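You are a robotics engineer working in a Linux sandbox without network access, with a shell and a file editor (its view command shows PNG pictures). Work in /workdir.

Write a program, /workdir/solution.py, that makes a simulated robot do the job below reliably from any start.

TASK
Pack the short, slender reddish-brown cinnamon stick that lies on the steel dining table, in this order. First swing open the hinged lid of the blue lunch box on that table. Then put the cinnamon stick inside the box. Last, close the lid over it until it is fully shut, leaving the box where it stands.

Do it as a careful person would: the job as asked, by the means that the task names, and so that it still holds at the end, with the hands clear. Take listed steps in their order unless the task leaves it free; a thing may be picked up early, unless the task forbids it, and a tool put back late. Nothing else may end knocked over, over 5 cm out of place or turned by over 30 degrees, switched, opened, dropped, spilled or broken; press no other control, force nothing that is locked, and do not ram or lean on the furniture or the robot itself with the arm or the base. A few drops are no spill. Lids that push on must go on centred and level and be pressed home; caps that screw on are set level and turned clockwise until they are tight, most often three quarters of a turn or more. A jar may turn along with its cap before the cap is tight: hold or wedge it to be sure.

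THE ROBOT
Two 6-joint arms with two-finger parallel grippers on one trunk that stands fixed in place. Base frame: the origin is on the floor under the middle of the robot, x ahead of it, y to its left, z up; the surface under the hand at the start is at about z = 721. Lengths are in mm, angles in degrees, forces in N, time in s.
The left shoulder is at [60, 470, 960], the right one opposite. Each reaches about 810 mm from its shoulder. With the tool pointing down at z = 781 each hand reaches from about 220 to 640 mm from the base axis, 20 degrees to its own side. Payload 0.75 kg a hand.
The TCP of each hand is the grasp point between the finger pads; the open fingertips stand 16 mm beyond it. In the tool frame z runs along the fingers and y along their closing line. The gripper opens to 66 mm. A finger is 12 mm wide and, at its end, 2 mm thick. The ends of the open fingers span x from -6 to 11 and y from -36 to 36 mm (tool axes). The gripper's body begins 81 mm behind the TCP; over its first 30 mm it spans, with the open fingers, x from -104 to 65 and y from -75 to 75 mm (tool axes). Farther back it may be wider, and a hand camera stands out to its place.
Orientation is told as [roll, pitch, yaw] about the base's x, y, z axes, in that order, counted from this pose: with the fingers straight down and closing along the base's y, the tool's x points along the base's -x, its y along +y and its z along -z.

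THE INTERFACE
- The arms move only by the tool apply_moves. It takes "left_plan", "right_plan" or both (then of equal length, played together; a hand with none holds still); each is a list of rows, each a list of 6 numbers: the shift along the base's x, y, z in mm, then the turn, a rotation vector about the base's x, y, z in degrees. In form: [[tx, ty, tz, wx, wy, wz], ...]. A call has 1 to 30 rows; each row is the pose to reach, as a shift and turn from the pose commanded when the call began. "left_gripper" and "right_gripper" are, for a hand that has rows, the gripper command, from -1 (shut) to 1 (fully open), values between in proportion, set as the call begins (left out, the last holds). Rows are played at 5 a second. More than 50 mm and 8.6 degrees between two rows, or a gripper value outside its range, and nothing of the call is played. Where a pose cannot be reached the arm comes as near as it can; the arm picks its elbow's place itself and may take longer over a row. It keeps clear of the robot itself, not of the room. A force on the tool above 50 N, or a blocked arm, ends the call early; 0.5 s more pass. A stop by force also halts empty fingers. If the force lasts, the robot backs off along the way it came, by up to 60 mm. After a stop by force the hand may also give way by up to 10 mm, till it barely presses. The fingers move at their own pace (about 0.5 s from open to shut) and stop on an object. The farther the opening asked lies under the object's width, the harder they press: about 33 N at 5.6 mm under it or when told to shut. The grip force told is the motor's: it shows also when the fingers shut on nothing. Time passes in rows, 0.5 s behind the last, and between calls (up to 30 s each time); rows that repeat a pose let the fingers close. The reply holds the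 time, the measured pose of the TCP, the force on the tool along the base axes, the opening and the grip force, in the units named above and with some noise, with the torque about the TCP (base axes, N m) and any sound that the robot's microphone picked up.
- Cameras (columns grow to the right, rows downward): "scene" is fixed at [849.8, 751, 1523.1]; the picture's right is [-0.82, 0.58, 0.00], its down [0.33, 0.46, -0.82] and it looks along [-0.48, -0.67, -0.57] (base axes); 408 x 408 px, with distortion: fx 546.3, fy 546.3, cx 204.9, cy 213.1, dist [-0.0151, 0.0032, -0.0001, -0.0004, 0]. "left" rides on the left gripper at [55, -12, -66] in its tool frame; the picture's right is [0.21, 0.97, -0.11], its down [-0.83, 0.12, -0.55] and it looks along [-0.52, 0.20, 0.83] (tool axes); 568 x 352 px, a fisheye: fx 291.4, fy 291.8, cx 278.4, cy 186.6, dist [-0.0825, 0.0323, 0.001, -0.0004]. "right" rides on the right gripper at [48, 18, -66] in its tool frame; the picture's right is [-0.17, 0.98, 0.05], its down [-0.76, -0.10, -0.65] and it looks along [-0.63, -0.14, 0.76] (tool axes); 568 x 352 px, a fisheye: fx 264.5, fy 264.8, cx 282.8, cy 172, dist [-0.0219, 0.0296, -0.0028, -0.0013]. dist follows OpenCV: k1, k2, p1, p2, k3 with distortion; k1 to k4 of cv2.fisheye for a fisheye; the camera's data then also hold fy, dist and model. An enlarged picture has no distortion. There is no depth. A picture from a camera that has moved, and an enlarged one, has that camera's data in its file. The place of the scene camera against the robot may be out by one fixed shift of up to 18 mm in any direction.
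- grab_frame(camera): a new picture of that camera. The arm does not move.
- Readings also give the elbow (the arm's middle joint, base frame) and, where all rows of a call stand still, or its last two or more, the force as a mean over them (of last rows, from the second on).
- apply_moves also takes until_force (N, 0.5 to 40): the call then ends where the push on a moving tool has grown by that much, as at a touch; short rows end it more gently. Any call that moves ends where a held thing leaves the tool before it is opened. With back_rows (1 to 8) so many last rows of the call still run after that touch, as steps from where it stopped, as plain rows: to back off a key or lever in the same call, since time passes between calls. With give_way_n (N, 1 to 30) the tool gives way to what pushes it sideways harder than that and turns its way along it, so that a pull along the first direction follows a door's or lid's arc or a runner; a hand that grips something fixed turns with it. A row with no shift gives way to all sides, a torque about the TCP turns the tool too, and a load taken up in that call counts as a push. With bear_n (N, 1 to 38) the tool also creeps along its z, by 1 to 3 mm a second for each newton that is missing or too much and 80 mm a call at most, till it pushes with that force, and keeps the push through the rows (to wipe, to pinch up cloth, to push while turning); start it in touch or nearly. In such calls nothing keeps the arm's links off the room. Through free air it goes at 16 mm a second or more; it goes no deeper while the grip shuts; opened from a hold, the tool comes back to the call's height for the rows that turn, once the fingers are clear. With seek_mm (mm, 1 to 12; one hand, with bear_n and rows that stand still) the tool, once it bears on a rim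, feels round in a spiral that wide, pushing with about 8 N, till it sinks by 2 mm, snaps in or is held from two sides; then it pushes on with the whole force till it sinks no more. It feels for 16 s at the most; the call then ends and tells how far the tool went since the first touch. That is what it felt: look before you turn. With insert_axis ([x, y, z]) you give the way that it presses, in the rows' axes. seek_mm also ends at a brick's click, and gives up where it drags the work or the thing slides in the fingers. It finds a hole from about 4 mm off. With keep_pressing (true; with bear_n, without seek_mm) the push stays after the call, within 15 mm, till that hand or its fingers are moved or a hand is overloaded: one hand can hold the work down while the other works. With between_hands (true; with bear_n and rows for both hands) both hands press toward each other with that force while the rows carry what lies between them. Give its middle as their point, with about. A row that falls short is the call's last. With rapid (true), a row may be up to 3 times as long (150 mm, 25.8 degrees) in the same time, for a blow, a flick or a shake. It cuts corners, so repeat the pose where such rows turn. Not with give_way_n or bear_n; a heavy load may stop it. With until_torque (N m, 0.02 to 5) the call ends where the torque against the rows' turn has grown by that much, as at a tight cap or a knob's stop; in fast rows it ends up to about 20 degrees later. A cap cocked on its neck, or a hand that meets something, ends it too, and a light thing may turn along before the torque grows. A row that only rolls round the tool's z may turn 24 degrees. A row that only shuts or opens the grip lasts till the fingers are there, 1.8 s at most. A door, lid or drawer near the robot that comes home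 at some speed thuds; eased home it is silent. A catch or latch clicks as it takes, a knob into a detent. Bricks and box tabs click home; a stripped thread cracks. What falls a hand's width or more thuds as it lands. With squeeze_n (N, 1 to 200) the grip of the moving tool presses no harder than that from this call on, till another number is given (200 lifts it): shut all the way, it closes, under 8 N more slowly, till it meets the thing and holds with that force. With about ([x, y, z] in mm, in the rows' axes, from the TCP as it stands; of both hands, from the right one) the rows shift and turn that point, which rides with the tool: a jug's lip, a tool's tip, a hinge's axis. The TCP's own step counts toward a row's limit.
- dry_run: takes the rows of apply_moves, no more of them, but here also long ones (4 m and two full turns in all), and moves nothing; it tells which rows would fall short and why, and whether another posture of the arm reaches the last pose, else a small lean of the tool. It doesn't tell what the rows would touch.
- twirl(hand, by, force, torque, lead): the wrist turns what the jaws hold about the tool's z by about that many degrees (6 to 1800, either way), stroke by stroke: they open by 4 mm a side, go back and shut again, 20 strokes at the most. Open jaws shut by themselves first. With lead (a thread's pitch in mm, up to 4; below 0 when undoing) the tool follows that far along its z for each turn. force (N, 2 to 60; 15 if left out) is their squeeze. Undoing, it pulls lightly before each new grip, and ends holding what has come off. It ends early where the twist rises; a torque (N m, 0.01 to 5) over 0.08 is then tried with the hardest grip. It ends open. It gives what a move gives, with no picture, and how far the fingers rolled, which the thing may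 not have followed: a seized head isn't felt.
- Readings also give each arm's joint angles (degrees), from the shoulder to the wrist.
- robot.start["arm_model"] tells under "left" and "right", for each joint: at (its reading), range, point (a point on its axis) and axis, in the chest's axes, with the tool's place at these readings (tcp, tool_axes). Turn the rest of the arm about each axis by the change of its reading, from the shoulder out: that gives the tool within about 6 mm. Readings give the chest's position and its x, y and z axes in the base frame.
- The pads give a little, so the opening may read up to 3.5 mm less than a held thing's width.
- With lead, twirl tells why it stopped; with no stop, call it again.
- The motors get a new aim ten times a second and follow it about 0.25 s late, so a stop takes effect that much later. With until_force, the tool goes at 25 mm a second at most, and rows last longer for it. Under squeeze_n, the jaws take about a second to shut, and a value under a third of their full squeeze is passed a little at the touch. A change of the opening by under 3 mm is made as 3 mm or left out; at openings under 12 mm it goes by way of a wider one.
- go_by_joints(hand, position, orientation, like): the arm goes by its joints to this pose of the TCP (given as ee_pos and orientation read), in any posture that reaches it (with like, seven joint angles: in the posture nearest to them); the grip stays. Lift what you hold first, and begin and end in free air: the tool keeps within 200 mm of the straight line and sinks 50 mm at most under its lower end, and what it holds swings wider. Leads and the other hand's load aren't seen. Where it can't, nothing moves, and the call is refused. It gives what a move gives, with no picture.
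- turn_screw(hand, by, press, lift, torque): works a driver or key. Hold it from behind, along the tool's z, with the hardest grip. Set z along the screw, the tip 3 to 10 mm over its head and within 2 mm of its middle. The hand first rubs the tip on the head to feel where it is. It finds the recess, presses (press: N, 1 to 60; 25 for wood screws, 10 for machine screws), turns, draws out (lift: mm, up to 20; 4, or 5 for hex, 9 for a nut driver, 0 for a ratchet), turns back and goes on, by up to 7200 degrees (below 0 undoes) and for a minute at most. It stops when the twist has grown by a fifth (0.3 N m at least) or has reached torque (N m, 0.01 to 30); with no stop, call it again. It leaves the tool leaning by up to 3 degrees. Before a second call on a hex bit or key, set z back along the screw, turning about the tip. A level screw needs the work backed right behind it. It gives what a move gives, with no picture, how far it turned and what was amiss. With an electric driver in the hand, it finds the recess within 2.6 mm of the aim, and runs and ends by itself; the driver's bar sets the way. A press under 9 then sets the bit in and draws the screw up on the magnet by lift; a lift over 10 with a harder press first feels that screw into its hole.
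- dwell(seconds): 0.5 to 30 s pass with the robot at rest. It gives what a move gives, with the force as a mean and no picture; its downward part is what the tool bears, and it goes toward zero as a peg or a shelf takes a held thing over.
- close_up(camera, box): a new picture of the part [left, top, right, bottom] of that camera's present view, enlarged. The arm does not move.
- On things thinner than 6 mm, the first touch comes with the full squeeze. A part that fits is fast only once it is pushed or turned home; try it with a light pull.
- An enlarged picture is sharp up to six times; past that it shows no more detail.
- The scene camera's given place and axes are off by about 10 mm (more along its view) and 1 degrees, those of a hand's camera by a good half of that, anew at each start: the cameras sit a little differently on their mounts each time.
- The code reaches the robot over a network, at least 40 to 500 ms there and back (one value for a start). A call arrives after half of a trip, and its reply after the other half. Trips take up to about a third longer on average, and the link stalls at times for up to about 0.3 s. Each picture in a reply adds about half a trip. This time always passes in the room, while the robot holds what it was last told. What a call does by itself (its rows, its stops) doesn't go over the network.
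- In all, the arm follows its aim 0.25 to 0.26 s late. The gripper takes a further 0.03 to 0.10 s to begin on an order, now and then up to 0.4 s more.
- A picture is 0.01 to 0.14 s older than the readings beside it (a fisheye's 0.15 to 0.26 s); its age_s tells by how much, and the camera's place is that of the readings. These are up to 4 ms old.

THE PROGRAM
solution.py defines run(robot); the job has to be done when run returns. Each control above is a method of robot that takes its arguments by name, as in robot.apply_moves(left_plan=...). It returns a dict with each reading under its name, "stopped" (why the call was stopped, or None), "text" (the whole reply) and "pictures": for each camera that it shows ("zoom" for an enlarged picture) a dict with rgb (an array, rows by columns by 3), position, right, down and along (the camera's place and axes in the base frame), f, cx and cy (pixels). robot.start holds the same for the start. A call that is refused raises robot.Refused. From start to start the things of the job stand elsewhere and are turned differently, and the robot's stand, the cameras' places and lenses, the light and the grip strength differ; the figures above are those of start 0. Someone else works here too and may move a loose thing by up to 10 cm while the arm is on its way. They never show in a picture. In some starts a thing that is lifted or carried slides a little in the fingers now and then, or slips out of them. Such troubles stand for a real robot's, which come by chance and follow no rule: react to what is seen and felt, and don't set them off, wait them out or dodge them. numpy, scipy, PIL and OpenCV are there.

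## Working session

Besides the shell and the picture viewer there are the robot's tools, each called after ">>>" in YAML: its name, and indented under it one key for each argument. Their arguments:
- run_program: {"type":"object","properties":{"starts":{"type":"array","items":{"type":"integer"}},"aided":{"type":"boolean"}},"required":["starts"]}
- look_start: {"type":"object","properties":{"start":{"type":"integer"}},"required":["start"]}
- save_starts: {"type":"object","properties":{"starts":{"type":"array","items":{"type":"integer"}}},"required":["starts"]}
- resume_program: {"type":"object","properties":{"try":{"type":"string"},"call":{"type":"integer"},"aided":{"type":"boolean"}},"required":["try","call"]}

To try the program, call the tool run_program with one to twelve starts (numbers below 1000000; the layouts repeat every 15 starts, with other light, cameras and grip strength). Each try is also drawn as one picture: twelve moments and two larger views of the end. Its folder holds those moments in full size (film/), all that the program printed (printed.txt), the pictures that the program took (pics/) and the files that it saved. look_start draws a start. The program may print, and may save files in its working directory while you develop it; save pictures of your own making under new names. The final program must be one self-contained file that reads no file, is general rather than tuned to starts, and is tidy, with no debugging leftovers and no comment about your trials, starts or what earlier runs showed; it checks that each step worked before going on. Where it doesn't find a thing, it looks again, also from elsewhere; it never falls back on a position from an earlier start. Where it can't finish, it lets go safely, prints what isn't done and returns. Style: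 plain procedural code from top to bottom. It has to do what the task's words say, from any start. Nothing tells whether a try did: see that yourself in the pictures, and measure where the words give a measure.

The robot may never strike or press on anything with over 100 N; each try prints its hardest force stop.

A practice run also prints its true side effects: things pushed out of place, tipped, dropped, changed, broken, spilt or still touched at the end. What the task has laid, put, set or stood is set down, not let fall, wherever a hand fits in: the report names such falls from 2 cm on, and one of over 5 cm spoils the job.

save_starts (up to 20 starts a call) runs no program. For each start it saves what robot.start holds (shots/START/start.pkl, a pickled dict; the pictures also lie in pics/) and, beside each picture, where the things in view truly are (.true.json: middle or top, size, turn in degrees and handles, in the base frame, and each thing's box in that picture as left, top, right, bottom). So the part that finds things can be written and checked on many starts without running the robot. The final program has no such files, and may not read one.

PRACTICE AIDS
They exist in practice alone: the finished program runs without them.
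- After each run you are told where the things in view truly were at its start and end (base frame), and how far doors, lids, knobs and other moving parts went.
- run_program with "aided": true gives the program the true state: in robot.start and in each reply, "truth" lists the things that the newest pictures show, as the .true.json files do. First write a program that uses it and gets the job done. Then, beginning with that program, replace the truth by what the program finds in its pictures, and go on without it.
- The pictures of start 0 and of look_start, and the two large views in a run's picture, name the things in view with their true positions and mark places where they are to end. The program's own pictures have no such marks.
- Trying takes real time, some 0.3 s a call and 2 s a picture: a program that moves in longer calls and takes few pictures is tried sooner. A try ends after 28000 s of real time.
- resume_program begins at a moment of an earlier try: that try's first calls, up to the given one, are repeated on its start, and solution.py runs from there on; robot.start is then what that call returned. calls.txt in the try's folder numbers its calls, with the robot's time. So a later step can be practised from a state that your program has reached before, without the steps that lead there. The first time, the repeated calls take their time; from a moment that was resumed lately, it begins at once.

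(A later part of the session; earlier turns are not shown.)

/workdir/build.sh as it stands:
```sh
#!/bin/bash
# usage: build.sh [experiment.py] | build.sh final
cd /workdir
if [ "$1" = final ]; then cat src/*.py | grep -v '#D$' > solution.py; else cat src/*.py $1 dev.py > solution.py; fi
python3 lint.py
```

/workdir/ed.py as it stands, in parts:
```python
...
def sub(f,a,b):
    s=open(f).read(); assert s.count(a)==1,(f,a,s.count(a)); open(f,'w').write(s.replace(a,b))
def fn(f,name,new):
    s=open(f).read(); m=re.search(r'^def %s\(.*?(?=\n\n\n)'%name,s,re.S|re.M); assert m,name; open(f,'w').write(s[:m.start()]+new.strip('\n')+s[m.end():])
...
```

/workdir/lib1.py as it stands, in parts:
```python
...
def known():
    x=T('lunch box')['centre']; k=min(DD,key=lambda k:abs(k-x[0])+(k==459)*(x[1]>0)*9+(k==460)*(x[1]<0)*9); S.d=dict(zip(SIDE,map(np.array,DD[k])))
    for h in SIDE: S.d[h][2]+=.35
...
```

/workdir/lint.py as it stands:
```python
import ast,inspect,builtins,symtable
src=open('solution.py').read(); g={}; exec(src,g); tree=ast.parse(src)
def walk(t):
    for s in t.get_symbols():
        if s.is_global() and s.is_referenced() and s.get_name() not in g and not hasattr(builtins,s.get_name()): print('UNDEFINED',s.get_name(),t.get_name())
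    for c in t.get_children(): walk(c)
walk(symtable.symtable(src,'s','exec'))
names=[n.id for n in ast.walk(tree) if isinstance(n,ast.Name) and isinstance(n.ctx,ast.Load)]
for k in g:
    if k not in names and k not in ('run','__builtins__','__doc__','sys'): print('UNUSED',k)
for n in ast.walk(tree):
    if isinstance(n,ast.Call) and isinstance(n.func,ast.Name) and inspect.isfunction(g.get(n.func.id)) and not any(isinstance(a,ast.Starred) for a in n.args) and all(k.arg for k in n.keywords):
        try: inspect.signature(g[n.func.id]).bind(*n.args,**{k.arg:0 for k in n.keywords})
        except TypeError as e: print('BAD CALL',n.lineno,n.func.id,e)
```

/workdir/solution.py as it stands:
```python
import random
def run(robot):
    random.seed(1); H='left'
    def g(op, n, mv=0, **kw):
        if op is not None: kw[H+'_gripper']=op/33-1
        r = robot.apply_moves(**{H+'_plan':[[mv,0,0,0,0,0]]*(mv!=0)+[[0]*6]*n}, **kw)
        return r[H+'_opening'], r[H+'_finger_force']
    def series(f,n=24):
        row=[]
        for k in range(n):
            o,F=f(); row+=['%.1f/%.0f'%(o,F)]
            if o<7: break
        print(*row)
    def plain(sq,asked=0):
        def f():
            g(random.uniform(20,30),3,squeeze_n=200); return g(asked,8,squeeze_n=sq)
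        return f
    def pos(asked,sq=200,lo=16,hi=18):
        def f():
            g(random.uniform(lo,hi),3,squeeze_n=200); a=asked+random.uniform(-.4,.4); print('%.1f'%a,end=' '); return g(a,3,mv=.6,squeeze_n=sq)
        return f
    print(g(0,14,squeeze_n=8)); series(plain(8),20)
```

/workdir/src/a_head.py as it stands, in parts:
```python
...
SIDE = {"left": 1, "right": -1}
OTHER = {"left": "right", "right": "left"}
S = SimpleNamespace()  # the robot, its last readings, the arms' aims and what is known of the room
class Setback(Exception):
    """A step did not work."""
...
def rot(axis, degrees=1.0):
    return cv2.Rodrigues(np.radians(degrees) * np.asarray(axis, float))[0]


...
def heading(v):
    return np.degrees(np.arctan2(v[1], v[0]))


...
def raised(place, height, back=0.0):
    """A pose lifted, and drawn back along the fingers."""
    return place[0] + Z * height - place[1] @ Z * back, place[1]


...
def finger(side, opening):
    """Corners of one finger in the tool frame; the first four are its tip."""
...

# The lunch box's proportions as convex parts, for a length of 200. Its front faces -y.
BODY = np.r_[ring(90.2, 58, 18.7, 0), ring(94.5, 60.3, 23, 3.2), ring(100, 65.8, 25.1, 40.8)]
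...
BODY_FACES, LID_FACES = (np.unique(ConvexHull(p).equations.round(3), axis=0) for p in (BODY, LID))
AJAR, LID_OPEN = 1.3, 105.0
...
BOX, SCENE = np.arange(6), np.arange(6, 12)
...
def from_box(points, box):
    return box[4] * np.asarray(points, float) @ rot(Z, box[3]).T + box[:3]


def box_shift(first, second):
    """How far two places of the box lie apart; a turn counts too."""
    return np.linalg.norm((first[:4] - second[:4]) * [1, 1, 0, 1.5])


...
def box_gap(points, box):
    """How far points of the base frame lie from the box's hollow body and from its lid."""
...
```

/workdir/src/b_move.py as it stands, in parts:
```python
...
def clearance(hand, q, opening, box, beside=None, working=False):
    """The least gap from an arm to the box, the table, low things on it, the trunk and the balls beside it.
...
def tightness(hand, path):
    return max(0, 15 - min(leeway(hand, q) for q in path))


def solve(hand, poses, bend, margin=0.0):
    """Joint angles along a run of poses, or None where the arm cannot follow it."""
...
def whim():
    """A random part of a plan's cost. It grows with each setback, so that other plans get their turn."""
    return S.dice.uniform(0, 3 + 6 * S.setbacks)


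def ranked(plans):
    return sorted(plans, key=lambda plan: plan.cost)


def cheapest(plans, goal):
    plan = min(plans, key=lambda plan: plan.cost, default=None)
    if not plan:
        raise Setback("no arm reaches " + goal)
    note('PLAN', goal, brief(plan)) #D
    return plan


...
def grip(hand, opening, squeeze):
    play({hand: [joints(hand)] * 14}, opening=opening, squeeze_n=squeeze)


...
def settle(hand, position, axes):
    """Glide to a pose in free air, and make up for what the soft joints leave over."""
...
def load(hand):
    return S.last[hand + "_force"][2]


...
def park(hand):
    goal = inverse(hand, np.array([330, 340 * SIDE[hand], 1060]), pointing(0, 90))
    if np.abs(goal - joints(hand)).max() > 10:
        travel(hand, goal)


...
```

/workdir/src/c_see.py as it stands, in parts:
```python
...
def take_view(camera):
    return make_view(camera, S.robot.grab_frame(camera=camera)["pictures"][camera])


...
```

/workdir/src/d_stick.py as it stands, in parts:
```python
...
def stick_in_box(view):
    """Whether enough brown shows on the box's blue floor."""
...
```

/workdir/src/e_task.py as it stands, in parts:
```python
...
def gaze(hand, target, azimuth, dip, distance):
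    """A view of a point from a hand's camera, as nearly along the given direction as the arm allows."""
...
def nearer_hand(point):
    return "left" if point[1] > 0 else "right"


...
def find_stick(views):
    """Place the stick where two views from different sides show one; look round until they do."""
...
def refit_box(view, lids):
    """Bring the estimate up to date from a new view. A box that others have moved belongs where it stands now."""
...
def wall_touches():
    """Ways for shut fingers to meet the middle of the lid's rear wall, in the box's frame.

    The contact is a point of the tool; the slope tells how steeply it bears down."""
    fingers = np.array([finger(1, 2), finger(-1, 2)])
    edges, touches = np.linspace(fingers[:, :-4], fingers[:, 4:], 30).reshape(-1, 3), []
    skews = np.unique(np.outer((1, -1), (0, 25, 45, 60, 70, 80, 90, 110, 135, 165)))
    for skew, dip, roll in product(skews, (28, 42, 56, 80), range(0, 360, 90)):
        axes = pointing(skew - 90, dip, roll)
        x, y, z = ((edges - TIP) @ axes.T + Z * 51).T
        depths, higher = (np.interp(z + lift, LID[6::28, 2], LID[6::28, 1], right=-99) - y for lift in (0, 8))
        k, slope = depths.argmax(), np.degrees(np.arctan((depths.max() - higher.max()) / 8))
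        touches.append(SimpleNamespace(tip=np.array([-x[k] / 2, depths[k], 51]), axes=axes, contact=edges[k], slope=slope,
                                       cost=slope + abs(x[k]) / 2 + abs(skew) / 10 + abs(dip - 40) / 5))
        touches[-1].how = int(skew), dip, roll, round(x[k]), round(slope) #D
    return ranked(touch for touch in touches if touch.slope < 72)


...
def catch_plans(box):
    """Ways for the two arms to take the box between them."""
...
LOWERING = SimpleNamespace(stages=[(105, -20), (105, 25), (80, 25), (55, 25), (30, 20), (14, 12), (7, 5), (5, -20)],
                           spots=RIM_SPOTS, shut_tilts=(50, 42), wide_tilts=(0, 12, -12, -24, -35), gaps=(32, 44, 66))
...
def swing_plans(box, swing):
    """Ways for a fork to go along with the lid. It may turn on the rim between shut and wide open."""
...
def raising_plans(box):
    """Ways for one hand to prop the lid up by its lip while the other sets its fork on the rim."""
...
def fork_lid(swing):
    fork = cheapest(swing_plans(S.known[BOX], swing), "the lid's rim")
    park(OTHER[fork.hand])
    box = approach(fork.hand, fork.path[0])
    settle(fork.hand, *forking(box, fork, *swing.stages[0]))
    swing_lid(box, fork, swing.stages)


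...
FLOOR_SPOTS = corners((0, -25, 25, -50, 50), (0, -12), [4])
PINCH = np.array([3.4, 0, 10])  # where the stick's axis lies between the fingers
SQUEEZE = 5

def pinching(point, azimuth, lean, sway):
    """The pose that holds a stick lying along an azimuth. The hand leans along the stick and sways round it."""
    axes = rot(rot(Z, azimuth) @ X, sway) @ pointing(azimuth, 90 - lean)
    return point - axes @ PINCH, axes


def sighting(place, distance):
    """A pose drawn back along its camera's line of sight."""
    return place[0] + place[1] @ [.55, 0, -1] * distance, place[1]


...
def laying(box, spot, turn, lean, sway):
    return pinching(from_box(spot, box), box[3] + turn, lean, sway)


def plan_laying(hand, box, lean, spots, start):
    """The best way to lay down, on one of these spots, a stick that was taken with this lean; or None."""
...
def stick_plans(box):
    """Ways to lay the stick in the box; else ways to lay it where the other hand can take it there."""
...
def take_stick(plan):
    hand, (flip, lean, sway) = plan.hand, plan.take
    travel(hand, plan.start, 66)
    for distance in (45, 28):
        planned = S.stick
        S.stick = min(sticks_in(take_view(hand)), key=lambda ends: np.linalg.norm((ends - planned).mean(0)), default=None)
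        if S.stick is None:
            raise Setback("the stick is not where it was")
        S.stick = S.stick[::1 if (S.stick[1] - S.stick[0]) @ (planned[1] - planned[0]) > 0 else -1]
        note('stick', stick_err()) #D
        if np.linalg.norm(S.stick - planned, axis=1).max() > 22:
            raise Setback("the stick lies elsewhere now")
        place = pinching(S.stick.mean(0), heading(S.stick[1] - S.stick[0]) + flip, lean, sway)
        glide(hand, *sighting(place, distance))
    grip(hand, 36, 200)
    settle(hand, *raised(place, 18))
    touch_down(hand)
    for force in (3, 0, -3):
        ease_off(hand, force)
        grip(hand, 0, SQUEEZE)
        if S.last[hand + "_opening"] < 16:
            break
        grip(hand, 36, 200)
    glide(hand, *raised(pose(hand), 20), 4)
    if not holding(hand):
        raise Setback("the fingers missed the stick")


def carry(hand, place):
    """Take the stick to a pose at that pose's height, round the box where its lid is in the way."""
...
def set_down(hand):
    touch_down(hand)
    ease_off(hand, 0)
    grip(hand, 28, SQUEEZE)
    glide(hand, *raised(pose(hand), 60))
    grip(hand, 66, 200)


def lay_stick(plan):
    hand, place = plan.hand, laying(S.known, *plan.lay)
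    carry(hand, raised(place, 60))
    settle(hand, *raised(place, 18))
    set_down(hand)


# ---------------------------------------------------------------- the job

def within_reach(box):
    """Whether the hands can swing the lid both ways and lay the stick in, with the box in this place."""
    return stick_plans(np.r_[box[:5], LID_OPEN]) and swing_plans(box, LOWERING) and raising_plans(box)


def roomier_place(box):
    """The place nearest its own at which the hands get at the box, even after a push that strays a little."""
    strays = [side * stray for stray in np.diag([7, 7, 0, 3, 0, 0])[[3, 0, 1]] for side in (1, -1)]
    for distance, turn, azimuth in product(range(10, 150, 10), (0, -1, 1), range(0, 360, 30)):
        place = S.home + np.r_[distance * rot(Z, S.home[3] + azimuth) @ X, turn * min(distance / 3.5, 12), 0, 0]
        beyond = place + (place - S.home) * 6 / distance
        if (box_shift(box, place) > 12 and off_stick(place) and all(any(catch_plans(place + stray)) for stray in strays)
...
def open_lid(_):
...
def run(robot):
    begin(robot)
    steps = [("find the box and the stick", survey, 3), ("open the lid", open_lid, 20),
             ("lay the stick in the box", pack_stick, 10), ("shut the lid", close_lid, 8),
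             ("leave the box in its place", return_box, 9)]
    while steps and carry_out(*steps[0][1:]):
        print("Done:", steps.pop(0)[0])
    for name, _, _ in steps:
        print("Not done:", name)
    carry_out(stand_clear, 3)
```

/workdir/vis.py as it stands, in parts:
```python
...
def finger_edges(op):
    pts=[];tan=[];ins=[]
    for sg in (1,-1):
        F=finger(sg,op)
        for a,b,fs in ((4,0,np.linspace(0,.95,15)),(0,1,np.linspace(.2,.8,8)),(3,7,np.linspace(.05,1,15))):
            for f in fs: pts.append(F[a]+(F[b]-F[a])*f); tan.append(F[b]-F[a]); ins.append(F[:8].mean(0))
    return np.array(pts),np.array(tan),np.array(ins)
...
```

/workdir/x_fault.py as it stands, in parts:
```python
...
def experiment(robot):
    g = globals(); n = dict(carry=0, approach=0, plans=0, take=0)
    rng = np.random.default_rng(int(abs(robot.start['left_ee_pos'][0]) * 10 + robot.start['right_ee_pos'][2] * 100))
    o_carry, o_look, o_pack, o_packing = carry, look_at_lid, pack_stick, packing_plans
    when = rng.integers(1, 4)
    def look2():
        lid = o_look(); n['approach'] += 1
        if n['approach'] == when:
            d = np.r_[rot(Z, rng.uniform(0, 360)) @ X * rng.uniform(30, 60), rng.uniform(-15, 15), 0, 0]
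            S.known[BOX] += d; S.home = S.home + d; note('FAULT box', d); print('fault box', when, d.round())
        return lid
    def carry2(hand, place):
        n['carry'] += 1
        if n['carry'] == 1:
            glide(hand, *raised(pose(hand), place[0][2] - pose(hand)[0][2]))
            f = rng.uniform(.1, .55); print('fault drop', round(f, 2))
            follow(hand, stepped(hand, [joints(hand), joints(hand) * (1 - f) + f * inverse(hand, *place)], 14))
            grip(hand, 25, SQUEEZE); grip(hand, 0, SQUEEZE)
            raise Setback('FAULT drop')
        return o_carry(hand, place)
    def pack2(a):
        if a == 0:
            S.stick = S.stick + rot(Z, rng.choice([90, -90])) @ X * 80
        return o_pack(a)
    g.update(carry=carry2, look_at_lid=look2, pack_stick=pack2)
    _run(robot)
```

```bash
cd /workdir && cat src/c_see.py src/d_stick.py; cat dev.py; cat ed.py; cat t_mc.py; cat t_plan.py | head -40
```

```text
# ---------------------------------------------------------------- cameras

def camera_axes(picture):
    u, _, vt = np.linalg.svd(np.array([picture["right"], picture["down"], picture["along"]], float).T)
    return u @ vt


def distortion(picture, t):
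    k = picture.get("dist", np.zeros(4))
    high = k[2] * t ** 6 + k[3] * t ** 8 if picture.get("model") == "fisheye" else 0
    return 1 + k[0] * t ** 2 + k[1] * t ** 4 + high


def to_pixels(picture, points):
    """Pixels of points given in the camera's axes."""
    r = np.hypot(points[:, 0], points[:, 1]) + 1e-9
    t = np.minimum(np.arctan2(r, points[:, 2]), 1.5)
    if picture.get("model") != "fisheye":
        t = np.tan(t)
    flat = points[:, :2] * (t * distortion(picture, t) / r)[:, None]
    return flat * [picture["f"], picture.get("fy", picture["f"])] + [picture["cx"], picture["cy"]]


def to_rays(picture, pixels):
    flat = (pixels - [picture["cx"], picture["cy"]]) / [picture["f"], picture.get("fy", picture["f"])]
    t = r = np.hypot(*flat.T) + 1e-9
    for _ in range(8):
        t = r / distortion(picture, t)
    if picture.get("model") != "fisheye":
        t = np.arctan(t)
    return np.c_[flat * (np.sin(t) / r)[:, None], np.cos(t)]


def sample(image, pixels):
    pixels = pixels.astype(np.float32)
    return cv2.remap(image, pixels[..., 0], pixels[..., 1], cv2.INTER_LINEAR, borderMode=cv2.BORDER_REPLICATE)


def make_view(camera, picture):
    """A picture together with its camera's place: in the base frame, or in its hand's frame."""
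    view = dict(picture, camera=camera, at=np.array(picture["position"], float), axes=camera_axes(picture),
                smooth=cv2.GaussianBlur(picture["rgb"].astype(np.float32), (0, 0), .8))
    if camera in SIDE:
        position, axes = read_pose(camera)
        view.update(at=axes.T @ (view["at"] - position), axes=axes.T @ view["axes"],
                    joints=read_joints(camera), opening=S.last[camera + "_opening"])
    return view


def take_view(camera):
    return make_view(camera, S.robot.grab_frame(camera=camera)["pictures"][camera])


def zoom_view(view, middle, radius):
    """An enlarged picture of what lies round a point."""
    at, axes = camera_pose(view)
    pixel = to_pixels(view, (middle[None] - at) @ axes)[0]
    size = np.array(view["rgb"].shape[1::-1])
    half = int(np.clip(radius * view["f"] / np.linalg.norm(middle - at), 34, size.min() // 2))
    pixel = np.clip(pixel, half, size - half).astype(int)
    reply = S.robot.close_up(camera=view["camera"], box=np.r_[pixel - half, pixel + half].tolist())
    return make_view(view["camera"], reply["pictures"]["zoom"])


def mount(view):
    seat = S.seat[view["camera"]]
    return view["at"] + seat[:3], rot(seat[3:]) @ view["axes"]


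def camera_pose(view, error=None):
    camera = view["camera"]
    if error is None:
        error = joint_error(camera) if camera in SIDE else S.known[SCENE]
    if camera not in SIDE:
        return view["at"] + error[:3], rot(error[3:]) @ view["axes"]
    position, axes = forward(camera, view["joints"] + error)
    at, turn = mount(view)
    return position + axes @ at, axes @ turn


def seat_camera(views):
    """How a hand's camera truly sits (shift, turn), from the edges of its own dark fingers."""
    view = views[0]
    spots = []
    for side in (1, -1):
        shape = finger(side, view["opening"])
        for a, b, parts in ((4, 0, np.linspace(0, .95, 15)), (0, 1, np.linspace(.2, .8, 8)),
                            (3, 7, np.linspace(.05, 1, 15))):
            spots += [(shape[a] + (shape[b] - shape[a]) * f, shape[b] - shape[a], shape[:8].mean(0)) for f in parts]
    points, along, inside = np.array(spots).transpose(1, 0, 2)

    def pixels(p, seat):
        return to_pixels(view, (p - view["at"] - seat[:3]) @ rot(seat[3:]) @ view["axes"])

    def outward(seat):
        here = pixels(points, seat)
        normal = unit((pixels(points + along * .01, seat) - here)[:, ::-1] * [1, -1])
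        return normal * np.sign(((here - pixels(inside, seat)) * normal).sum(1))[:, None]

    def rise(image, where, step):
        return np.maximum(sample(image, where + step) - sample(image, where - step), 0).max(-1)

    step, grid, best = outward(np.zeros(6))[::2] * 2.5, np.arange(-14, 14.1, .8), -1
    for depth in np.arange(-21, 21.1, 1.5):
        shifts = corners(grid, grid, [depth])
        moved = ((points[::2] - view["at"]) @ view["axes"])[None] - shifts[:, None]
        where = to_pixels(view, moved.reshape(-1, 3)).reshape(len(shifts), -1, 2)
        score = np.mean([np.sqrt(rise(v["smooth"], where, step) / (sample(v["smooth"], where - step).max(-1) + 25))
                         for v in views], 0).clip(0, 1).mean(1)
        if score.max() > best:
            best, seat = score.max(), np.r_[view["axes"] @ shifts[score.argmax()], 0, 0, 0]
    for span in (6, 3):
        normal, steps = outward(seat), np.arange(-span, span + .1, .25)
        where = pixels(points, seat)[:, None] + normal[:, None] * steps[:, None]
        score = sum(np.sqrt(rise(v["smooth"], where, normal[:, None] * 1.2)) for v in views)
        edge = where[np.arange(len(where)), score.argmax(1)]
        seat = least_squares(lambda s: np.r_[((pixels(points, s) - edge) * normal).sum(1), s[:3] / 8, s[3:] * 3],
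                             seat, loss="cauchy").x
    return seat


# ---------------------------------------------------------------- seeing the box

def silhouette(solid):
    """Outline corners of a convex solid in camera axes, and the inward normals of their cone."""
    rays = unit(solid)
    middle = unit(rays.mean(0))
    for _ in range(20):
        if (rays @ middle).min() > .1:
            break
        middle = unit(middle + .15 * rays[(rays @ middle).argmin()])
    across = np.cross(middle, [.3, 1, .1])
    flat = np.c_[rays @ across, rays @ np.cross(middle, across)] / np.maximum(rays @ middle, 1e-3)[:, None]
    order = cv2.convexHull(flat.astype(np.float32) * 1000, returnPoints=False)[:, 0]
    normals = unit(np.cross(rays[order], np.roll(rays[order], -1, 0)))
    return order, normals * np.sign(normals @ rays.mean(0))[:, None]


def covered(points, solid, margin=0.0):
    return (unit(points) @ silhouette(solid)[1].T).min(1) > -margin


def in_sight(view, points, margin):
    """Which points (camera axes) lie well within the picture and clear of the fingers."""
    size = np.array(view["rgb"].shape[1::-1])
    pixels = to_pixels(view, points)
    seen = ((pixels > 6) & (pixels < size - 7)).all(1) & (points[:, 2] > 0)
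    if view.get("model") == "fisheye":
        seen &= np.linalg.norm(pixels - size / 2, axis=1) < .475 * size[0]
    if view["camera"] in SIDE:
        at, axes = mount(view)
        for side in (1, -1):
            seen &= ~covered(points, (finger(side, view["opening"]) - at) @ axes, margin / view["f"])
    return seen


def blue_mask(view):
    red, green, blue = view["smooth"].transpose(2, 0, 1)
    return (blue > 1.3 * red + 6) & (blue > 1.1 * green + 2)


def blue_edge(view, pixels, normals, span):
    """Along each normal: how far off the blue ends, and how plainly."""
    steps = np.arange(-span, span + .01, max(.25, span / 40))
    line = pixels[:, None] + normals[:, None] * steps[:, None]
    deep, inner, outer, far = (sample(view["smooth"], line + normals[:, None] * k) for k in (-3.3, -1.3, 1.3, 3.3))
    blue_in, blue_out = deep[..., 2] - deep[..., 0], far[..., 2] - far[..., 0]
    contrast = np.linalg.norm(inner - outer, axis=-1)
    score = (np.sqrt(contrast) * np.clip((blue_in - blue_out) / (np.abs(blue_in) + 10), 0, .6)
             * np.clip(blue_in / (deep[..., 2] + 10) * 5, 0, 1))
    near = np.abs(steps - steps[score.argmax(1)][:, None]) <= 2
    return steps[(contrast * near).argmax(1)], score.max(1)


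def outline(view, parts, index, margin):
    """Spots on the free outline of one part: weights of the corners, pixels, outward normals."""
    solid = parts[index]
    first, planes = silhouette(solid)
    second, far, rays = np.roll(first, -1), np.linalg.norm(solid, axis=1), unit(solid)
    lengths = np.linalg.norm(rays[second] - rays[first], axis=1) * view["f"]
    starts = np.r_[0, np.cumsum(lengths)]
    spots = np.arange(.1, starts[-1], 4)
    k = np.searchsorted(starts, spots) - 1
    f = (spots - starts[k]) / lengths[k]
    f = f * far[first[k]] / (f * far[first[k]] + (1 - f) * far[second[k]])
    pick = np.eye(len(solid), sum(map(len, parts)), sum(map(len, parts[:index])))
    weights = pick[first[k]] * (1 - f)[:, None] + pick[second[k]] * f[:, None]
    points = weights @ np.concatenate(parts)
    pixels = to_pixels(view, points)
    normals = unit((to_pixels(view, points + np.cross(planes[k], points) * 1e-3) - pixels)[:, ::-1] * [1, -1])
    normals *= np.sign((normals * (to_pixels(view, points - planes[k] * .1) - pixels)).sum(1))[:, None]
    free = in_sight(view, points, margin)
    for other in parts[:index] + parts[index + 1:]:
        free &= ~covered(points, other, (1 if index > 1 else -.3) / view["f"])
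    return weights[free], pixels[free], normals[free]


def parts_in_view(view, box, error=None):
    at, axes = camera_pose(view, error)
    return [(part - at) @ axes for part in box_parts(box)]


def fit_box(view, box, place_doubt, lid_doubt, span):
    """The estimate that the box's outline in a view gives, from a guess that is in doubt by so much."""
    camera = view["camera"]
    prior, spread = np.r_[box, S.known[6:]], S.spread.copy()
    every = np.eye(len(prior))
    spread[5], spread[:, 5] = 0, 0
    spread[BOX, BOX] += np.square([place_doubt, place_doubt, 0, place_doubt / 2, 0, lid_doubt])
    if camera in SIDE:
        passing = PASSING[camera]
        prior[passing], spread[passing], spread[:, passing] = 0, 0, 0
        spread[passing, passing] = np.square(PASSING_SPREAD)
        used = np.r_[every[BOX], every[LASTING[camera]] + every[passing]]
    else:
        used = np.r_[every[BOX], every[SCENE]]
    known, firmness = prior.copy(), np.linalg.inv(spread)
    for radius in [r for r in (40, 40, 25, 15, 10, 6, 4, 3, 3) if r <= span]:
        state = used @ known
        parts = parts_in_view(view, state[:6], state[6:])
        found = [outline(view, parts, k, 5 + radius / 2) for k in range(2 if radius > 6 else len(parts))]
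        weights, pixels, normals = (np.concatenate(column) for column in zip(*found))
        if len(pixels) < 30:
            return None
        offset, score = blue_edge(view, pixels, normals, radius)
        edge = pixels + normals * offset[:, None]

        def misses(s):
            points = weights @ np.concatenate(parts_in_view(view, s[:6], s[6:]))
            return ((to_pixels(view, points) - edge) * normals).sum(1)

        slope = np.array([misses(state + e * 1e-3) + offset for e in np.eye(12)]).T * 1e3 @ used
        for slack in (.5, .25, .2, .2):
            miss = misses(used @ known)
            trust = (score > .8) / (1 + (miss / (radius * slack)) ** 2) / max(1.5, radius / 2) ** 2
            total = firmness + slope.T * trust @ slope
            known -= np.linalg.solve(total, slope.T @ (trust * miss) + firmness @ (known - prior))
    return SimpleNamespace(known=known, spread=np.linalg.inv(total), match=np.mean((score > .8) & (np.abs(miss) < 1.5)))


def adopt(fits):
    """Take over the first fit that matches well, or else the best. Tells how well it matched: 0 if none did."""
    best = SimpleNamespace(known=S.known, spread=S.spread, match=0)
    for fit in filter(None, fits):
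        if fit.match > max(best.match + .1, .5):
            best = fit
        if best.match > .82:
            break
    S.known, S.spread = best.known, best.spread
    return best.match


def likeness(view, mask):
    """A function that tells how well the silhouette of a guess at the box agrees with a mask (0 to 1)."""
    rows, columns = np.mgrid[3:mask.shape[0]:6, 3:mask.shape[1]:6].reshape(2, -1)
    rays = to_rays(view, np.c_[columns, rows])
    seen = in_sight(view, rays, 3)
    rays, blue = rays[seen], mask[rows, columns][seen]

    def score(box):
        body, lid = parts_in_view(view, box)[:2]
        inside = covered(rays, body) | covered(rays, lid)
        return (inside & blue).sum() / max((inside | blue).sum(), 1)

    return score


def spot_box(view, lid, turn):
    """Guesses at the box from the blue patches of a whole view. It may be turned by so much either way."""
    count, labels, stats, middles = cv2.connectedComponentsWithStats(
        cv2.morphologyEx(blue_mask(view).astype(np.uint8), cv2.MORPH_OPEN, np.ones((3, 3))))
    at, axes = camera_pose(view)
    moves, found = corners(*[(0, -1, 1)] * 3) @ (np.eye(6)[[0, 1, 3]] * [[1], [1], [.5]]), []
    for k in [k for k in range(1, count) if stats[k, cv2.CC_STAT_AREA] > 900]:
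        ray = axes @ to_rays(view, middles[k:k + 1])[0]
        x, y, _ = at + ray * (S.known[2] + 35 + lid / 3 - at[2]) / min(ray[2], -.05)
        if not (150 < x < 760 and abs(y) < 500):
            continue
        score = likeness(view, labels == k)
        for yaw in S.known[3] + np.arange(-turn, turn + 1, 30):
            box = np.array([x, y, S.known[2], yaw, S.known[4], lid])
            for step in (24, 24, 12, 12, 6, 3):
                box = max(box + step * moves, key=score)
            if score(box) > .5 and all(box_shift(box, other) > 8 for _, other in found):
                found.append((score(box), box))
    return [box for _, box in sorted(found, key=lambda guess: -guess[0])]


def box_fits(view, lids, doubt, turn=30):
    """Fits for these lid angles, each with its doubt: where the box is supposed to be, then wherever it shows.

    Its reflection in the table makes the box seem nearer than it is."""
    for lid in lids:
        yield fit_box(view, np.r_[S.known[:5], lid], doubt, lids[lid], 25 if doubt else 40)
    for lid in lids:
        for box, farther in product(spot_box(view, lid, turn), (0, 15, 30)):
            away = np.r_[unit(box[:2] - camera_pose(view)[0][:2]), 0, 0, 0, 0]
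            fit = fit_box(view, box + farther * away, 40, lids[lid], 15 if view["camera"] == "scene" else 25)
            if fit and abs(fit.known[3] - S.known[3]) < turn + 25:
                yield fit


def front_evidence(view):
    """Above zero where the long wall in view bears what it is supposed to: the lip and flap, or the hinges."""
    box = S.known[BOX]
    at, axes = camera_pose(view)
    side = np.sign((at - box[:3]) @ rot(Z, box[3]) @ Y)
    if side * unit(at - from_box([0, 66 * side, 42], box)) @ rot(Z, box[3]) @ Y < .3:
        return 0.0
    strengths = []
    for shapes, mirror in (((LIP, FLAP), -side), ((KNUCKLE, KNUCKLE * [-1, 1, 1]), side)):
        parts = [(from_box(shape * [1, mirror, 1], box) - at) @ axes for shape in shapes]
        _, pixels, normals = (np.concatenate(c) for c in zip(*[outline(view, parts, k, 5) for k in (0, 1)]))
        if len(pixels) < 15:
            return 0.0
        line = sample(view["smooth"], pixels[:, None] + normals[:, None] * np.arange(-3, 4)[:, None]).sum(-1)
        strengths.append(np.log(np.abs(line[:, 2:] - line[:, :-2]).max(1) + 2).mean())
    return side * (strengths[1] - strengths[0])


# ---------------------------------------------------------------- seeing the stick

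STICK_RADIUS = 6


def log_colours(view, points):
    """Logarithms of red, green and blue at a grid of points of the base frame."""
    at, axes = camera_pose(view)
    pixels = to_pixels(view, (points.reshape(-1, 3) - at) @ axes).reshape(len(points), -1, 2)
    return np.log(sample(view["smooth"], pixels) + 12)


def stands_out(view, middle, along):
    """Whether a bar is red-brown, and more so than all that lies round it (than most, where the stick is expected)."""
    share = 65 if S.stick is not None and np.linalg.norm(middle - S.stick.mean(0)) < 25 else 95
    angles = np.linspace(0, 2 * np.pi, 40)[:, None]
    inside = middle + 20 * np.cos(angles) * along
    around = middle + 42 * np.cos(angles) * along + 22 * np.sin(angles) * np.cross(Z, along)
    inside, around = -np.diff(log_colours(view, np.array([inside, around])))
    redder, yellower = np.median(inside, 0) - np.median(around, 0)
    return (np.median(inside[:, 0]) > max(0, np.percentile(around[:, 0], share)) + .16
            and redder < .7 and .08 * redder < yellower < 1.25 * redder)


def sticks_in(view):
    """The two ends of each short red-brown bar that lies at the table's height."""
    at, axes = camera_pose(view)
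    xs, ys = np.mgrid[170:760, -480:480]
    ground = np.dstack([xs, ys, np.full(xs.shape, S.known[2] + STICK_RADIUS)])
    points = (ground.reshape(-1, 3) - at) @ axes
    seen = (in_sight(view, points, 2) & (unit(points) @ axes[2] < -.45)).reshape(xs.shape)
    hidden = cv2.dilate(np.uint8(~seen), np.ones((5, 5))) > 0
    redness = cv2.GaussianBlur(log_colours(view, ground) @ np.float32([1, -.7, -.3]), (0, 0), 1)
    redness = cv2.morphologyEx(redness, cv2.MORPH_TOPHAT, cv2.getStructuringElement(cv2.MORPH_ELLIPSE, (27, 27)))
    found = []
    for level in (.3, .22, .16, .11, .08):
        count, labels, stats, _ = cv2.connectedComponentsWithStats(np.uint8((redness > level) & seen))
        for patch in (labels == k for k in range(1, count) if 300 < stats[k, cv2.CC_STAT_AREA] < 1600):
            middle, (spreads, ways) = ground[patch].mean(0), np.linalg.eigh(np.cov(ground[patch].T))
            width, length = np.sqrt(12 * spreads[1:])
            if (42 < length < 76 and 7 < width < 22 and patch.sum() > .8 * length * width
                    and np.percentile(redness[patch], 80) > 1.6 * level and not hidden[patch].any()
                    and stands_out(view, middle, ways[:, 2])
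                    and all(np.linalg.norm(middle - ends.mean(0)) > 15 for ends in found)):
                found.append(middle + np.outer([-.5, .5], ways[:, 2] * length))
    return found


def stick_in_box(view):
    """Whether enough brown shows on the box's blue floor."""
    floor = from_box(corners(np.arange(-92, 92), np.arange(-58, 58), [4 + STICK_RADIUS]), S.known)
    at, axes = camera_pose(view)
    points = (floor - at) @ axes
    seen = in_sight(view, points, 3) & covered(points, (from_box(ring(96, 62, 22, 42.5), S.known) - at) @ axes)
    red, green, blue = log_colours(view, floor)[:, 0].T
    return (seen & (red > blue + .1) & (red > green + .1)).sum() > 150




# ================================================================ development harness
import pickle, traceback, time, sys
np.set_printoptions(suppress=True, linewidth=220)
LOG = []; TRUE = {}
def note(*a):
    with open('log.txt', 'a') as f: print(*[np.round(x, 1) if isinstance(x, np.ndarray) else round(float(x), 2) if isinstance(x, float) else x for x in a], file=f)
def brief(p): return {k: brief(v) if isinstance(v, SimpleNamespace) else np.round(v).tolist() if isinstance(v, (np.ndarray, float)) else v for k, v in vars(p).items() if k not in ('axes', 'path', 'gaps', 'starts', 'contact', 'thrust', 'tip')}
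def true_box():
    l, b = TRUE.get('lunch box lid'), TRUE.get('lunch box')
    if not l or not b: return np.zeros(6)
    return np.r_[b['centre'][:2], TRUE.setdefault('z', b['foot_top_z'][0]), b['yaw'], TRUE.setdefault('s', b['size'][0] / 200), l['now']]
def box_err():
    e = S.known[:6] - true_box(); e[3] = (e[3] + 180) % 360 - 180; e[4] *= 100; return e
def stick_err():
    t = TRUE.get('cinnamon quill')
    return S.stick.mean(0) - (t['centre'] if t else 0)
class Spy:
    def __init__(self, robot): self.r = robot; self.start = robot.start; self.Refused = robot.Refused; self.n = 0; self.see('start', {}, robot.start)
    def see(self, name, kw, r):
        LOG.append((name, kw, r, S.known.copy() if hasattr(S, 'known') else None, {k: pickle.dumps(v) for k, v in vars(S).items() if k not in ('robot', 'last')}))
        for t in r.get('truth', []):
            if 'tilt' in t or 'pivot' in t: TRUE[t['name']] = t
    def __getattr__(self, name):
        def call(**kw):
            r = getattr(self.r, name)(**kw); self.n += 1; self.see(name, kw, r)
            who = [f.name for f in traceback.extract_stack()[:-1] if f.name not in ('play', 'follow', 'run', 'job', '<module>', '<listcomp>')][-2:]
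            if 'left_ee_pos' in r:
                keep = S.last; S.last = r; out = []
                for h in SIDE:
                    if h + '_plan' in kw or kw.get('hand') == h:
                        out += [h[0], np.int32(pose(h)[0].round()), 'e', pose(h)[0] - forward(h, S.aim[h] + joint_error(h))[0], 'q', np.int32(read_joints(h).round()), 'd5', (read_joints(h) - S.aim[h])[5], 'F', np.int32(r[h + '_force']), r[h + '_opening'], r[h + '_finger_force'] if r[h + '_finger_force'] > 1 else '']
                S.last = keep
                extra = [x[:200] for x in r['text'].split('\n') if any(w in x.lower() for w in ('sound', 'heard', 'click', 'short', 'reach', 'thud'))]
                note('#%d' % self.n, '/'.join(who), *out, r['stopped'] or '', 'T', true_box()[[0, 1, 3, 5]], TRUE.get('lunch box', {}).get('tilt', ''), TRUE.get('cinnamon quill', {}).get('centre', '') if 'stick' in str(traceback.extract_stack()) else '', *extra)
            return r
        return call
job = globals().get('experiment') or run
def run(robot):
    t = time.process_time()
    try: job(Spy(robot))
    except Exception: note(traceback.format_exc()); print(traceback.format_exc()[-150:])
    finally: note('cpu', time.process_time() - t); pickle.dump(LOG, open('log.pkl', 'wb'))
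import re
def sub(f,a,b):
    s=open(f).read(); assert s.count(a)==1,(f,a,s.count(a)); open(f,'w').write(s.replace(a,b))
def fn(f,name,new):
    s=open(f).read(); m=re.search(r'^def %s\(.*?(?=\n\n\n)'%name,s,re.S|re.M); assert m,name; open(f,'w').write(s[:m.start()]+new.strip('\n')+s[m.end():])
A,B,C,D,E=['src/'+n for n in ('a_head.py','b_move.py','c_see.py','d_stick.py','e_task.py')]
from t_plan import *
S.dice=np.random.default_rng(0)
def go(box,goal):
    return cheapest(push_routes(box,goal),'w').push.place+np.r_[rng.normal(0,3,2),0,rng.normal(0,2.5),0,0]
def layout(k):
    global rng
    rng=np.random.default_rng(k)
    while 1:
        x,y=rng.uniform(340,580),rng.uniform(-220,230)
        if np.hypot(x,y)>590: continue
        box=np.array([x,y,rng.uniform(710,728),heading([x,y])-90+rng.uniform(-95,95),rng.uniform(.97,1.135),0])
        m=np.array([rng.uniform(245,420),rng.uniform(-260,230),box[2]+6]); st=m+np.outer([-28,28],rot(Z,rng.uniform(0,180))@X)
        if box_gap(st,box).min()>50 and np.linalg.norm(m[:2]-box[:2])<300: return box,st
if __name__=='__main__':
  for k in map(int,sys.argv[1:]):
    box,S.stick=layout(k); S.home=box; out=[k,box[[0,1,3]].round(),round(box[4],2),S.stick.mean(0)[:2].round()]; t=time.time()
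    try:
        n=0
        while not (any(catch_plans(box)) and within_reach(box)):
            n+=1
            if n>8: raise Setback('LOOP')
            g=roomier_place(box); box=go(box,g); out+=['push',(box-S.home)[[0,1,3]].round()]
        out+=['catch',round(min(p.cost for p in catch_plans(box)))]
        if not packing_plans(np.r_[box[:5],105],S.stick,FLOOR_SPOTS): out+=['handover']
        if not any(press_plans(box,[0,-46,72])): out+=['NOPRESS']
        S.stick=None
        for a in range(8):
            if box_shift(box,S.home)>15+3*a: box=go(box,S.home); out+=['b']
        out+=[round(box_shift(box,S.home))]
    except Setback as e: out+=['FAIL',e,round(box_shift(box,S.home))]
    print(*out,'t',round(time.time()-t),flush=True)
import pickle,time,sys,glob
exec(''.join(open(f).read() for f in sorted(glob.glob('src/*.py'))))
def note(*a): pass
def box_err(): return 0
S.known=np.zeros(36); L=pickle.load(open('lay.pkl','rb')); L[12][0][[2,4]]=710,1.1
np.set_printoptions(linewidth=200,suppress=True)
def brief(p): return 0
def true_box(): return np.zeros(6)
S.setbacks=0
```

```bash
cd /workdir && ls -d runs/* 2>/dev/null | tail -3; cat sh.sh; for d in $(ls -d */05[345]_* 2>/dev/null); do echo $d $(grep -h "PLAN the stick" $d/log.txt $d/*/log.txt 2>/dev/null | sed 's/.start.: \[[^]]*\], //' | cut -c1-170 | head -2); done
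```

```text
runs/074_start315
runs/075_start315
runs/076_start306
#!/bin/bash
# compact log
sed -E 's/ +/ /g; s/\[ /[/g; s/ \]/]/g; s/\.0\b//g; s/\. / /g; s/\.\]/]/g' runs/$1/log.txt | grep -E "${2:-.}" | grep -vE "${3:-zzzz}"
runs/053_start300 PLAN the stick {'cost': 14.0, 'hand': 'left', 'take': (180, 0, 0), 'lay': (array([-50. , -12. , 14.8]), 0, 12, 0)}
runs/053_start301 PLAN the stick {'cost': 20.0, 'hand': 'right', 'take': (180, 0, 0), 'lay': (array([ 50. , -12. , 14.8]), 180, 12, 0)}
runs/053_start302 PLAN the stick {'cost': 12.0, 'hand': 'left', 'take': (0, 0, 0), 'lay': (array([-25., 0., 10.]), 270, 0, 12)}
runs/053_start303 PLAN the stick {'cost': 24.0, 'hand': 'right', 'take': (180, 0, 0), 'lay': (array([-50. , -12. , 19.6]), 60, 24, 0)}
runs/053_start304 PLAN the stick {'cost': 33.0, 'hand': 'left', 'take': (180, 0, 0), 'lay': (array([-50. , -12. , 19.6]), 60, 24, 0)}
runs/053_start305 PLAN the stick {'cost': 16.0, 'hand': 'left', 'take': (0, 0, 0), 'lay': (array([-50., -12., 10.]), 270, 0, 0)}
runs/053_start306 PLAN the stick {'cost': 15.0, 'hand': 'left', 'take': (180, -20, 0), 'lay': (array([ 0., 0., 10.]), 210, -20, 0)}
runs/053_start307 PLAN the stick {'cost': 5.0, 'hand': 'left', 'take': (0, 0, 0), 'lay': (array([-25., 0., 10.]), 270, 0, 0)}
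runs/054_start308 PLAN the stick {'cost': 4.0, 'hand': 'right', 'take': (180, 0, 0), 'lay': (array([ 25., -12., 10.]), 30, 0, 0)}
runs/054_start309 PLAN the stick {'cost': 15.0, 'hand': 'right', 'take': (180, 0, 0), 'lay': (array([ 25., -12., 10.]), 180, 0, 0)}
runs/054_start310 PLAN the stick {'cost': 32.0, 'hand': 'right', 'take': (180, 20, 0), 'lay': (array([ 0., 0., 10.]), 0, 20, 12)}
runs/054_start311 PLAN the stick {'cost': 35.0, 'hand': 'left', 'take': (0, 0, 0), 'lay': (array([-50. , 0. , 19.6]), 180, -24, 0)}
runs/054_start312 PLAN the stick {'cost': 17.0, 'hand': 'right', 'take': (180, 0, 0), 'lay': (array([ 0. , -12. , 19.6]), 300, -24, 0)}
runs/054_start313 PLAN the stick {'cost': 5.0, 'hand': 'right', 'take': (180, 0, 0), 'lay': (array([ 0., 0., 10.]), 0, 0, 12)}
runs/054_start314 PLAN the stick {'cost': 5.0, 'hand': 'right', 'take': (180, 0, 0), 'lay': (array([ 0., -12., 10.]), 180, 0, 0)}
runs/055_start315 PLAN the stick {'cost': 14.0, 'hand': 'left', 'take': (180, 0, 0), 'lay': (array([-50. , -12. , 14.8]), 0, 12, 0)} PLAN the stick {'cost': 16.0, 'hand': 'left', 'take': (180, 0, 0), 'lay': (array([-50. , -12. , 14.8]), 0, 12, 0)}
runs/055_start317 PLAN the stick {'cost': 11.0, 'hand': 'left', 'take': (0, 0, 0), 'lay': (array([-25., 0., 10.]), 270, 0, 12)} PLAN the stick {'cost': 10.0, 'hand': 'left', 'take': (0, 0, 0), 'lay': (array([-25., 0., 10.]), 270, 0, 12)}
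runs/055_start320 PLAN the stick {'cost': 14.0, 'hand': 'right', 'take': (180, 0, 0), 'lay': (array([ 4.6467703, -232.6743845, 15.6 ]), 0, -24, 0)} PLAN the stick {'cost': 19.0, 'hand': 'left', 'take': (0, 0, 0), 'lay': (array([-50., -12., 10.]), 240, 0, 0)}
runs/055_start325 PLAN the stick {'cost': 14.0, 'hand': 'right', 'take': (180, 10, 0), 'lay': (array([ 0., -12., 10.]), 90, 10, 0)} PLAN the stick {'cost': 35.0, 'hand': 'right', 'take': (180, 20, 0), 'lay': (array([ 0., 0., 10.]), 0, 20, 12)}
runs/055_start326 PLAN the stick {'cost': 31.0, 'hand': 'left', 'take': (180, 0, 0), 'lay': (array([-50. , 0. , 19.6]), 0, 24, 0)} PLAN the stick {'cost': 38.0, 'hand': 'left', 'take': (0, 0, 0), 'lay': (array([-50. , 0. , 19.6]), 180, -24, 0)}
runs/055_start327 PLAN the stick {'cost': 21.0, 'hand': 'right', 'take': (180, 0, 0), 'lay': (array([ 0. , -12. , 19.6]), 300, -24, 0)} PLAN the stick {'cost': 21.0, 'hand': 'right', 'take': (180, 0, 0), 'lay': (array([ 0. , -12. , 19.6]), 300, -24, 0)}
```

```bash
cd /workdir && rm -rf /tmp/src_bak5 && cp -r src /tmp/src_bak5 && cat > /tmp/e1.py <<'EOF'
import sys; sys.path.insert(0,'/workdir')
from ed import *
sub(E,"SQUEEZE = 5","SQUEEZE = 8")
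sub(A,'''# The lunch box's proportions''','''def finger_edges(opening):
    fingers = np.array([finger(1, opening), finger(-1, opening)])
    return np.linspace(fingers[:, :-4], fingers[:, 4:], 30).reshape(-1, 3)


# The lunch box's proportions''')
sub(E,'''    fingers = np.array([finger(1, 2), finger(-1, 2)])
    edges, touches = np.linspace(fingers[:, :-4], fingers[:, 4:], 30).reshape(-1, 3), []
''','''    edges, touches = finger_edges(2), []
''')
sub(E,'''def sighting(place, distance):''','''def pinch_gap(sway):
    """The opening to go down with. A swayed hand meets the table with its lower finger first."""
    return 36 - abs(sway) / 2.5


def sighting(place, distance):''')
fn(E,'packing_plans','''
def fingers_clear(place, opening, box):
    return box_gap(place[0] + finger_edges(opening) @ place[1].T, box).min() > 7


def packing_plans(box, stick, spots):
    """For each hand that can do it, the best way to take the stick up and lay it on one of these spots."""
    plans = []
    for hand in SIDE:
        takes = {}
        for flip, lean, sway in product((0, 180), range(-40, 41, 10), (0, -12, 12, -22, 22)):
            place = pinching(stick.mean(0), heading(stick[1] - stick[0]) + flip, lean, sway)
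            poses = sighting(place, 90), sighting(place, 60), sighting(place, 28), place, raised(place, 65)
            path = solve(hand, poses, 1, 2)
            if (path and all(map(fingers_clear, poses, (66, 66, 66, pinch_gap(sway), 12), [box] * 5))
                    and all(clearance(hand, q, 50, box, working=True) > 6 for q in path)):
                cost = abs(lean) / 2 + abs(sway) + tightness(hand, path) + whim()
                takes.setdefault(lean, []).append((cost, (flip, lean, sway), path[0]))
        for cost, take, start in sorted(map(min, takes.values())):
            way = plan_laying(hand, box, take[1], spots, start)
            if way:
                plans.append(SimpleNamespace(cost=cost + way[0], hand=hand, take=take, start=start, lay=way[1]))
                break
    return plans
''')
sub(E,'''    grip(hand, 36, 200)
    settle(hand, *raised(place, 18))''','''    grip(hand, pinch_gap(sway), 200)
    settle(hand, *raised(place, 18))''')
sub(E,'''        grip(hand, 36, 200)
''','''        grip(hand, pinch_gap(sway), 200)
''')
fn(E,'lay_stick','''
def lay_stick(plan):
    hand, before = plan.hand, S.known[BOX]
    for camera in ("scene", OTHER[hand]):
        if refit_box(take_view(camera), {before[5]: 2, AJAR: 3}):
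            break
    if box_shift(before, S.known) > 20 or S.known[5] < 90:
        raise Setback("the box no longer stands open in its place")
    place = laying(before, *plan.lay)
    carry(hand, raised(place, 60))
    settle(hand, *raised(place, 18))
    set_down(hand)


def look_inside():
    """Look into the open box. Tells whether the stick lies there."""
    middle = from_box([0, 0, 10], S.known)
    view = gaze(nearer_hand(middle), middle, S.known[3] + 90, 75, 240)
    return refit_box(view, {LID_OPEN: 2}) and stick_in_box(view)
''')
fn(E,'within_reach','''
def within_reach(box):
    """Whether the hands can swing the lid both ways and lay the stick in, with the box in this place."""
    return ((S.stick is None or stick_plans(np.r_[box[:5], LID_OPEN]))
            and swing_plans(box, LOWERING) and raising_plans(box))
''')
fn(E,'pack_stick','''
def pack_stick(attempt):
    """Where the open box bars the way to the stick, its lid is lowered, so that open_lid finds it a better place."""
    if S.stick is None and S.known[5] > 90 and look_inside():
        return True
    if attempt and not open_lid(attempt):
        return False
    if S.stick is None:
        find_stick([])
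    plans = stick_plans(S.known[BOX])
    if not plans:
        fork_lid(LOWERING)
        return False
    plan = cheapest(plans, "the stick")
    park(OTHER[plan.hand])
    take_stick(plan)
    S.stick = None
    lay_stick(plan)
    return False
''')
sub(E,'pack_stick, 10)','pack_stick, 20)')
EOF
python3 /tmp/e1.py && ./build.sh && cat > t_near.py <<'EOF'
from t_plan import *
S.dice=np.random.default_rng(0)
for k in map(int,sys.argv[1:]):
    rng=np.random.default_rng(k)
    box=L[k%15][0].copy(); box[5]=0; S.home=box.copy(); S.stick=L[k%15][1]; t=time.time()
    if not (any(catch_plans(box)) and within_reach(box)): box=roomier_place(box)
    m0=S.stick.mean(0)
    while 1:
        m=m0+(np.r_[box[:2],m0[2]]-m0)*rng.uniform(0,1)+np.r_[rng.normal(0,30,2),0]; st=m+np.outer([-28,28],rot(Z,rng.uniform(0,180))@X)
        loc=(np.linspace(*st,5)-box[:3])@rot(Z,box[3])/box[4]
        g=(loc@BODY_FACES[:,:3].T+BODY_FACES[:,3]).max(1).min()
        if 6<g<60: break
    S.stick=st; out=[k,k%15,box[[0,1,3]].round(),'gap',round(g),loc[2,:2].round()]
    op=np.r_[box[:5],105]
    p=packing_plans(op,st,FLOOR_SPOTS)
    if p: out+=['direct',ranked(p)[0].hand,ranked(p)[0].take]
    elif stick_plans(op): out+=['handover']
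    else:
        try: out+=['push',(roomier_place(box)-box)[[0,1,3]].round()]
        except Setback as e: out+=['FAIL']
    print(*out,'t',round(time.time()-t),flush=True)
EOF
python3 -c "
import pickle; L=pickle.load(open('lay.pkl','rb')); print(L[0])"; (timeout 550 python3 t_near.py $(seq 0 2 44) > /tmp/n1.txt &  timeout 550 python3 t_near.py $(seq 1 2 45) > /tmp/n2.txt; wait); sort -n /tmp/n1.txt /tmp/n2.txt
```

```text
(array([460.        ,  28.        , 721.        ,  -5.89616987,
         0.995     ,   0.        ]), array([[316.9472794,  -4.2786924, 728.       ],
       [263.0527206,  14.2786924, 728.       ]]))
0 0 [460.  28.  -6.] gap 27 [-120.  -55.] push [12. 16.  0.] t 24
1 1 [ 508.  -65. -178.] gap 57 [164. -62.] direct right (180, 0, 0) t 6
2 2 [541.  92. -32.] gap 22 [-128.  -79.] direct left (180, 0, 0) t 5
3 3 [577. -80. -27.] gap 17 [ 12. -80.] push [17. 11.  0.] t 9
4 4 [ 521.   -1. -104.] gap 23 [-14. -88.] FAIL t 22
5 5 [502.  87. -61.] gap 38 [  30. -120.] direct left (0, 0, -12) t 7
6 6 [385.  89. -87.] gap 28 [149. -18.] direct right (0, 0, 0) t 10
7 7 [504. 134. -54.] gap 36 [-128.  -97.] direct left (180, 0, 0) t 28
8 8 [ 459.  -79. -126.] gap 44 [  85. -129.] direct right (0, 0, 0) t 5
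9 9 [ 445. -100.  179.] gap 45 [157. -68.] direct right (0, 0, 0) t 6
10 10 [ 546. -139.  -48.] gap 10 [-114.   -2.] FAIL t 48
11 11 [499. -23.   0.] gap 27 [-130.   90.] push [17. 10. -6.] t 65
12 12 [ 538. -101.  -53.] gap 48 [ -92. -133.] direct right (0, 0, 0) t 5
13 13 [ 496. -118.  -63.] gap 15 [-80. -98.] direct right (0, 10, 0) t 8
14 14 [ 329. -164.  163.] gap 53 [  89. -127.] direct right (180, 0, 0) t 6
15 0 [460.  28.  -6.] gap 15 [-113.  -73.] push [12. 16.  0.] t 18
16 1 [ 508.  -65. -178.] gap 10 [ 85. -81.] push [  1. -20.   6.] t 14
17 2 [541.  92. -32.] gap 34 [-117.  -85.] direct left (180, 10, 12) t 5
18 3 [577. -80. -27.] gap 53 [  30. -124.] direct right (0, 0, 0) t 5
19 4 [ 521.   -1. -104.] gap 7 [-71. -90.] push [-38. -58.  -1.] t 23
20 5 [502.  87. -61.] gap 28 [ -3. -99.] handover t 10
21 6 [385.  89. -87.] gap 35 [148. -80.] direct left (0, -10, 0) t 10
22 7 [504. 134. -54.] gap 58 [ -90. -117.] direct left (180, 0, 0) t 27
23 8 [ 459.  -79. -126.] gap 57 [  31. -125.] direct right (0, 0, 0) t 5
24 9 [ 445. -100.  179.] gap 51 [  83. -131.] direct right (0, 10, 0) t 6
25 10 [ 546. -139.  -48.] gap 60 [-166.   21.] direct right (180, -30, 0) t 6
26 11 [499. -23.   0.] gap 33 [-112.   98.] push [17. 10. -6.] t 34
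27 12 [ 538. -101.  -53.] gap 59 [-104. -140.] direct right (0, 0, 0) t 5
28 13 [ 496. -118.  -63.] gap 14 [-71. -90.] FAIL t 205
29 14 [ 329. -164.  163.] gap 36 [  69. -121.] direct right (0, 0, 0) t 5
30 0 [460.  28.  -6.] gap 14 [-103.  -58.] push [18. 24.  0.] t 28
31 1 [ 508.  -65. -178.] gap 52 [169. -68.] direct right (180, 0, 0) t 6
32 2 [541.  92. -32.] gap 25 [-121.  -60.] push [18.  9.  0.] t 18
33 3 [577. -80. -27.] gap 50 [ -88. -138.] direct right (0, 0, 0) t 5
34 4 [ 521.   -1. -104.] gap 21 [ -47. -108.] direct left (180, 0, 0) t 9
35 5 [502.  87. -61.] gap 21 [  -4. -101.] direct left (180, 10, 12) t 7
37 7 [504. 134. -54.] gap 20 [ -41. -104.] direct left (0, 10, 0) t 28
39 9 [ 445. -100.  179.] gap 30 [125. -90.] direct right (180, 0, 0) t 6
41 11 [499. -23.   0.] gap 38 [-147.   85.] direct right (180, 10, 12) t 11
43 13 [ 496. -118.  -63.] gap 51 [ -36. -123.] direct right (0, 0, 0) t 8
45 0 [460.  28.  -6.] gap 13 [-135.  -48.] direct left (0, 0, 0) t 7
```

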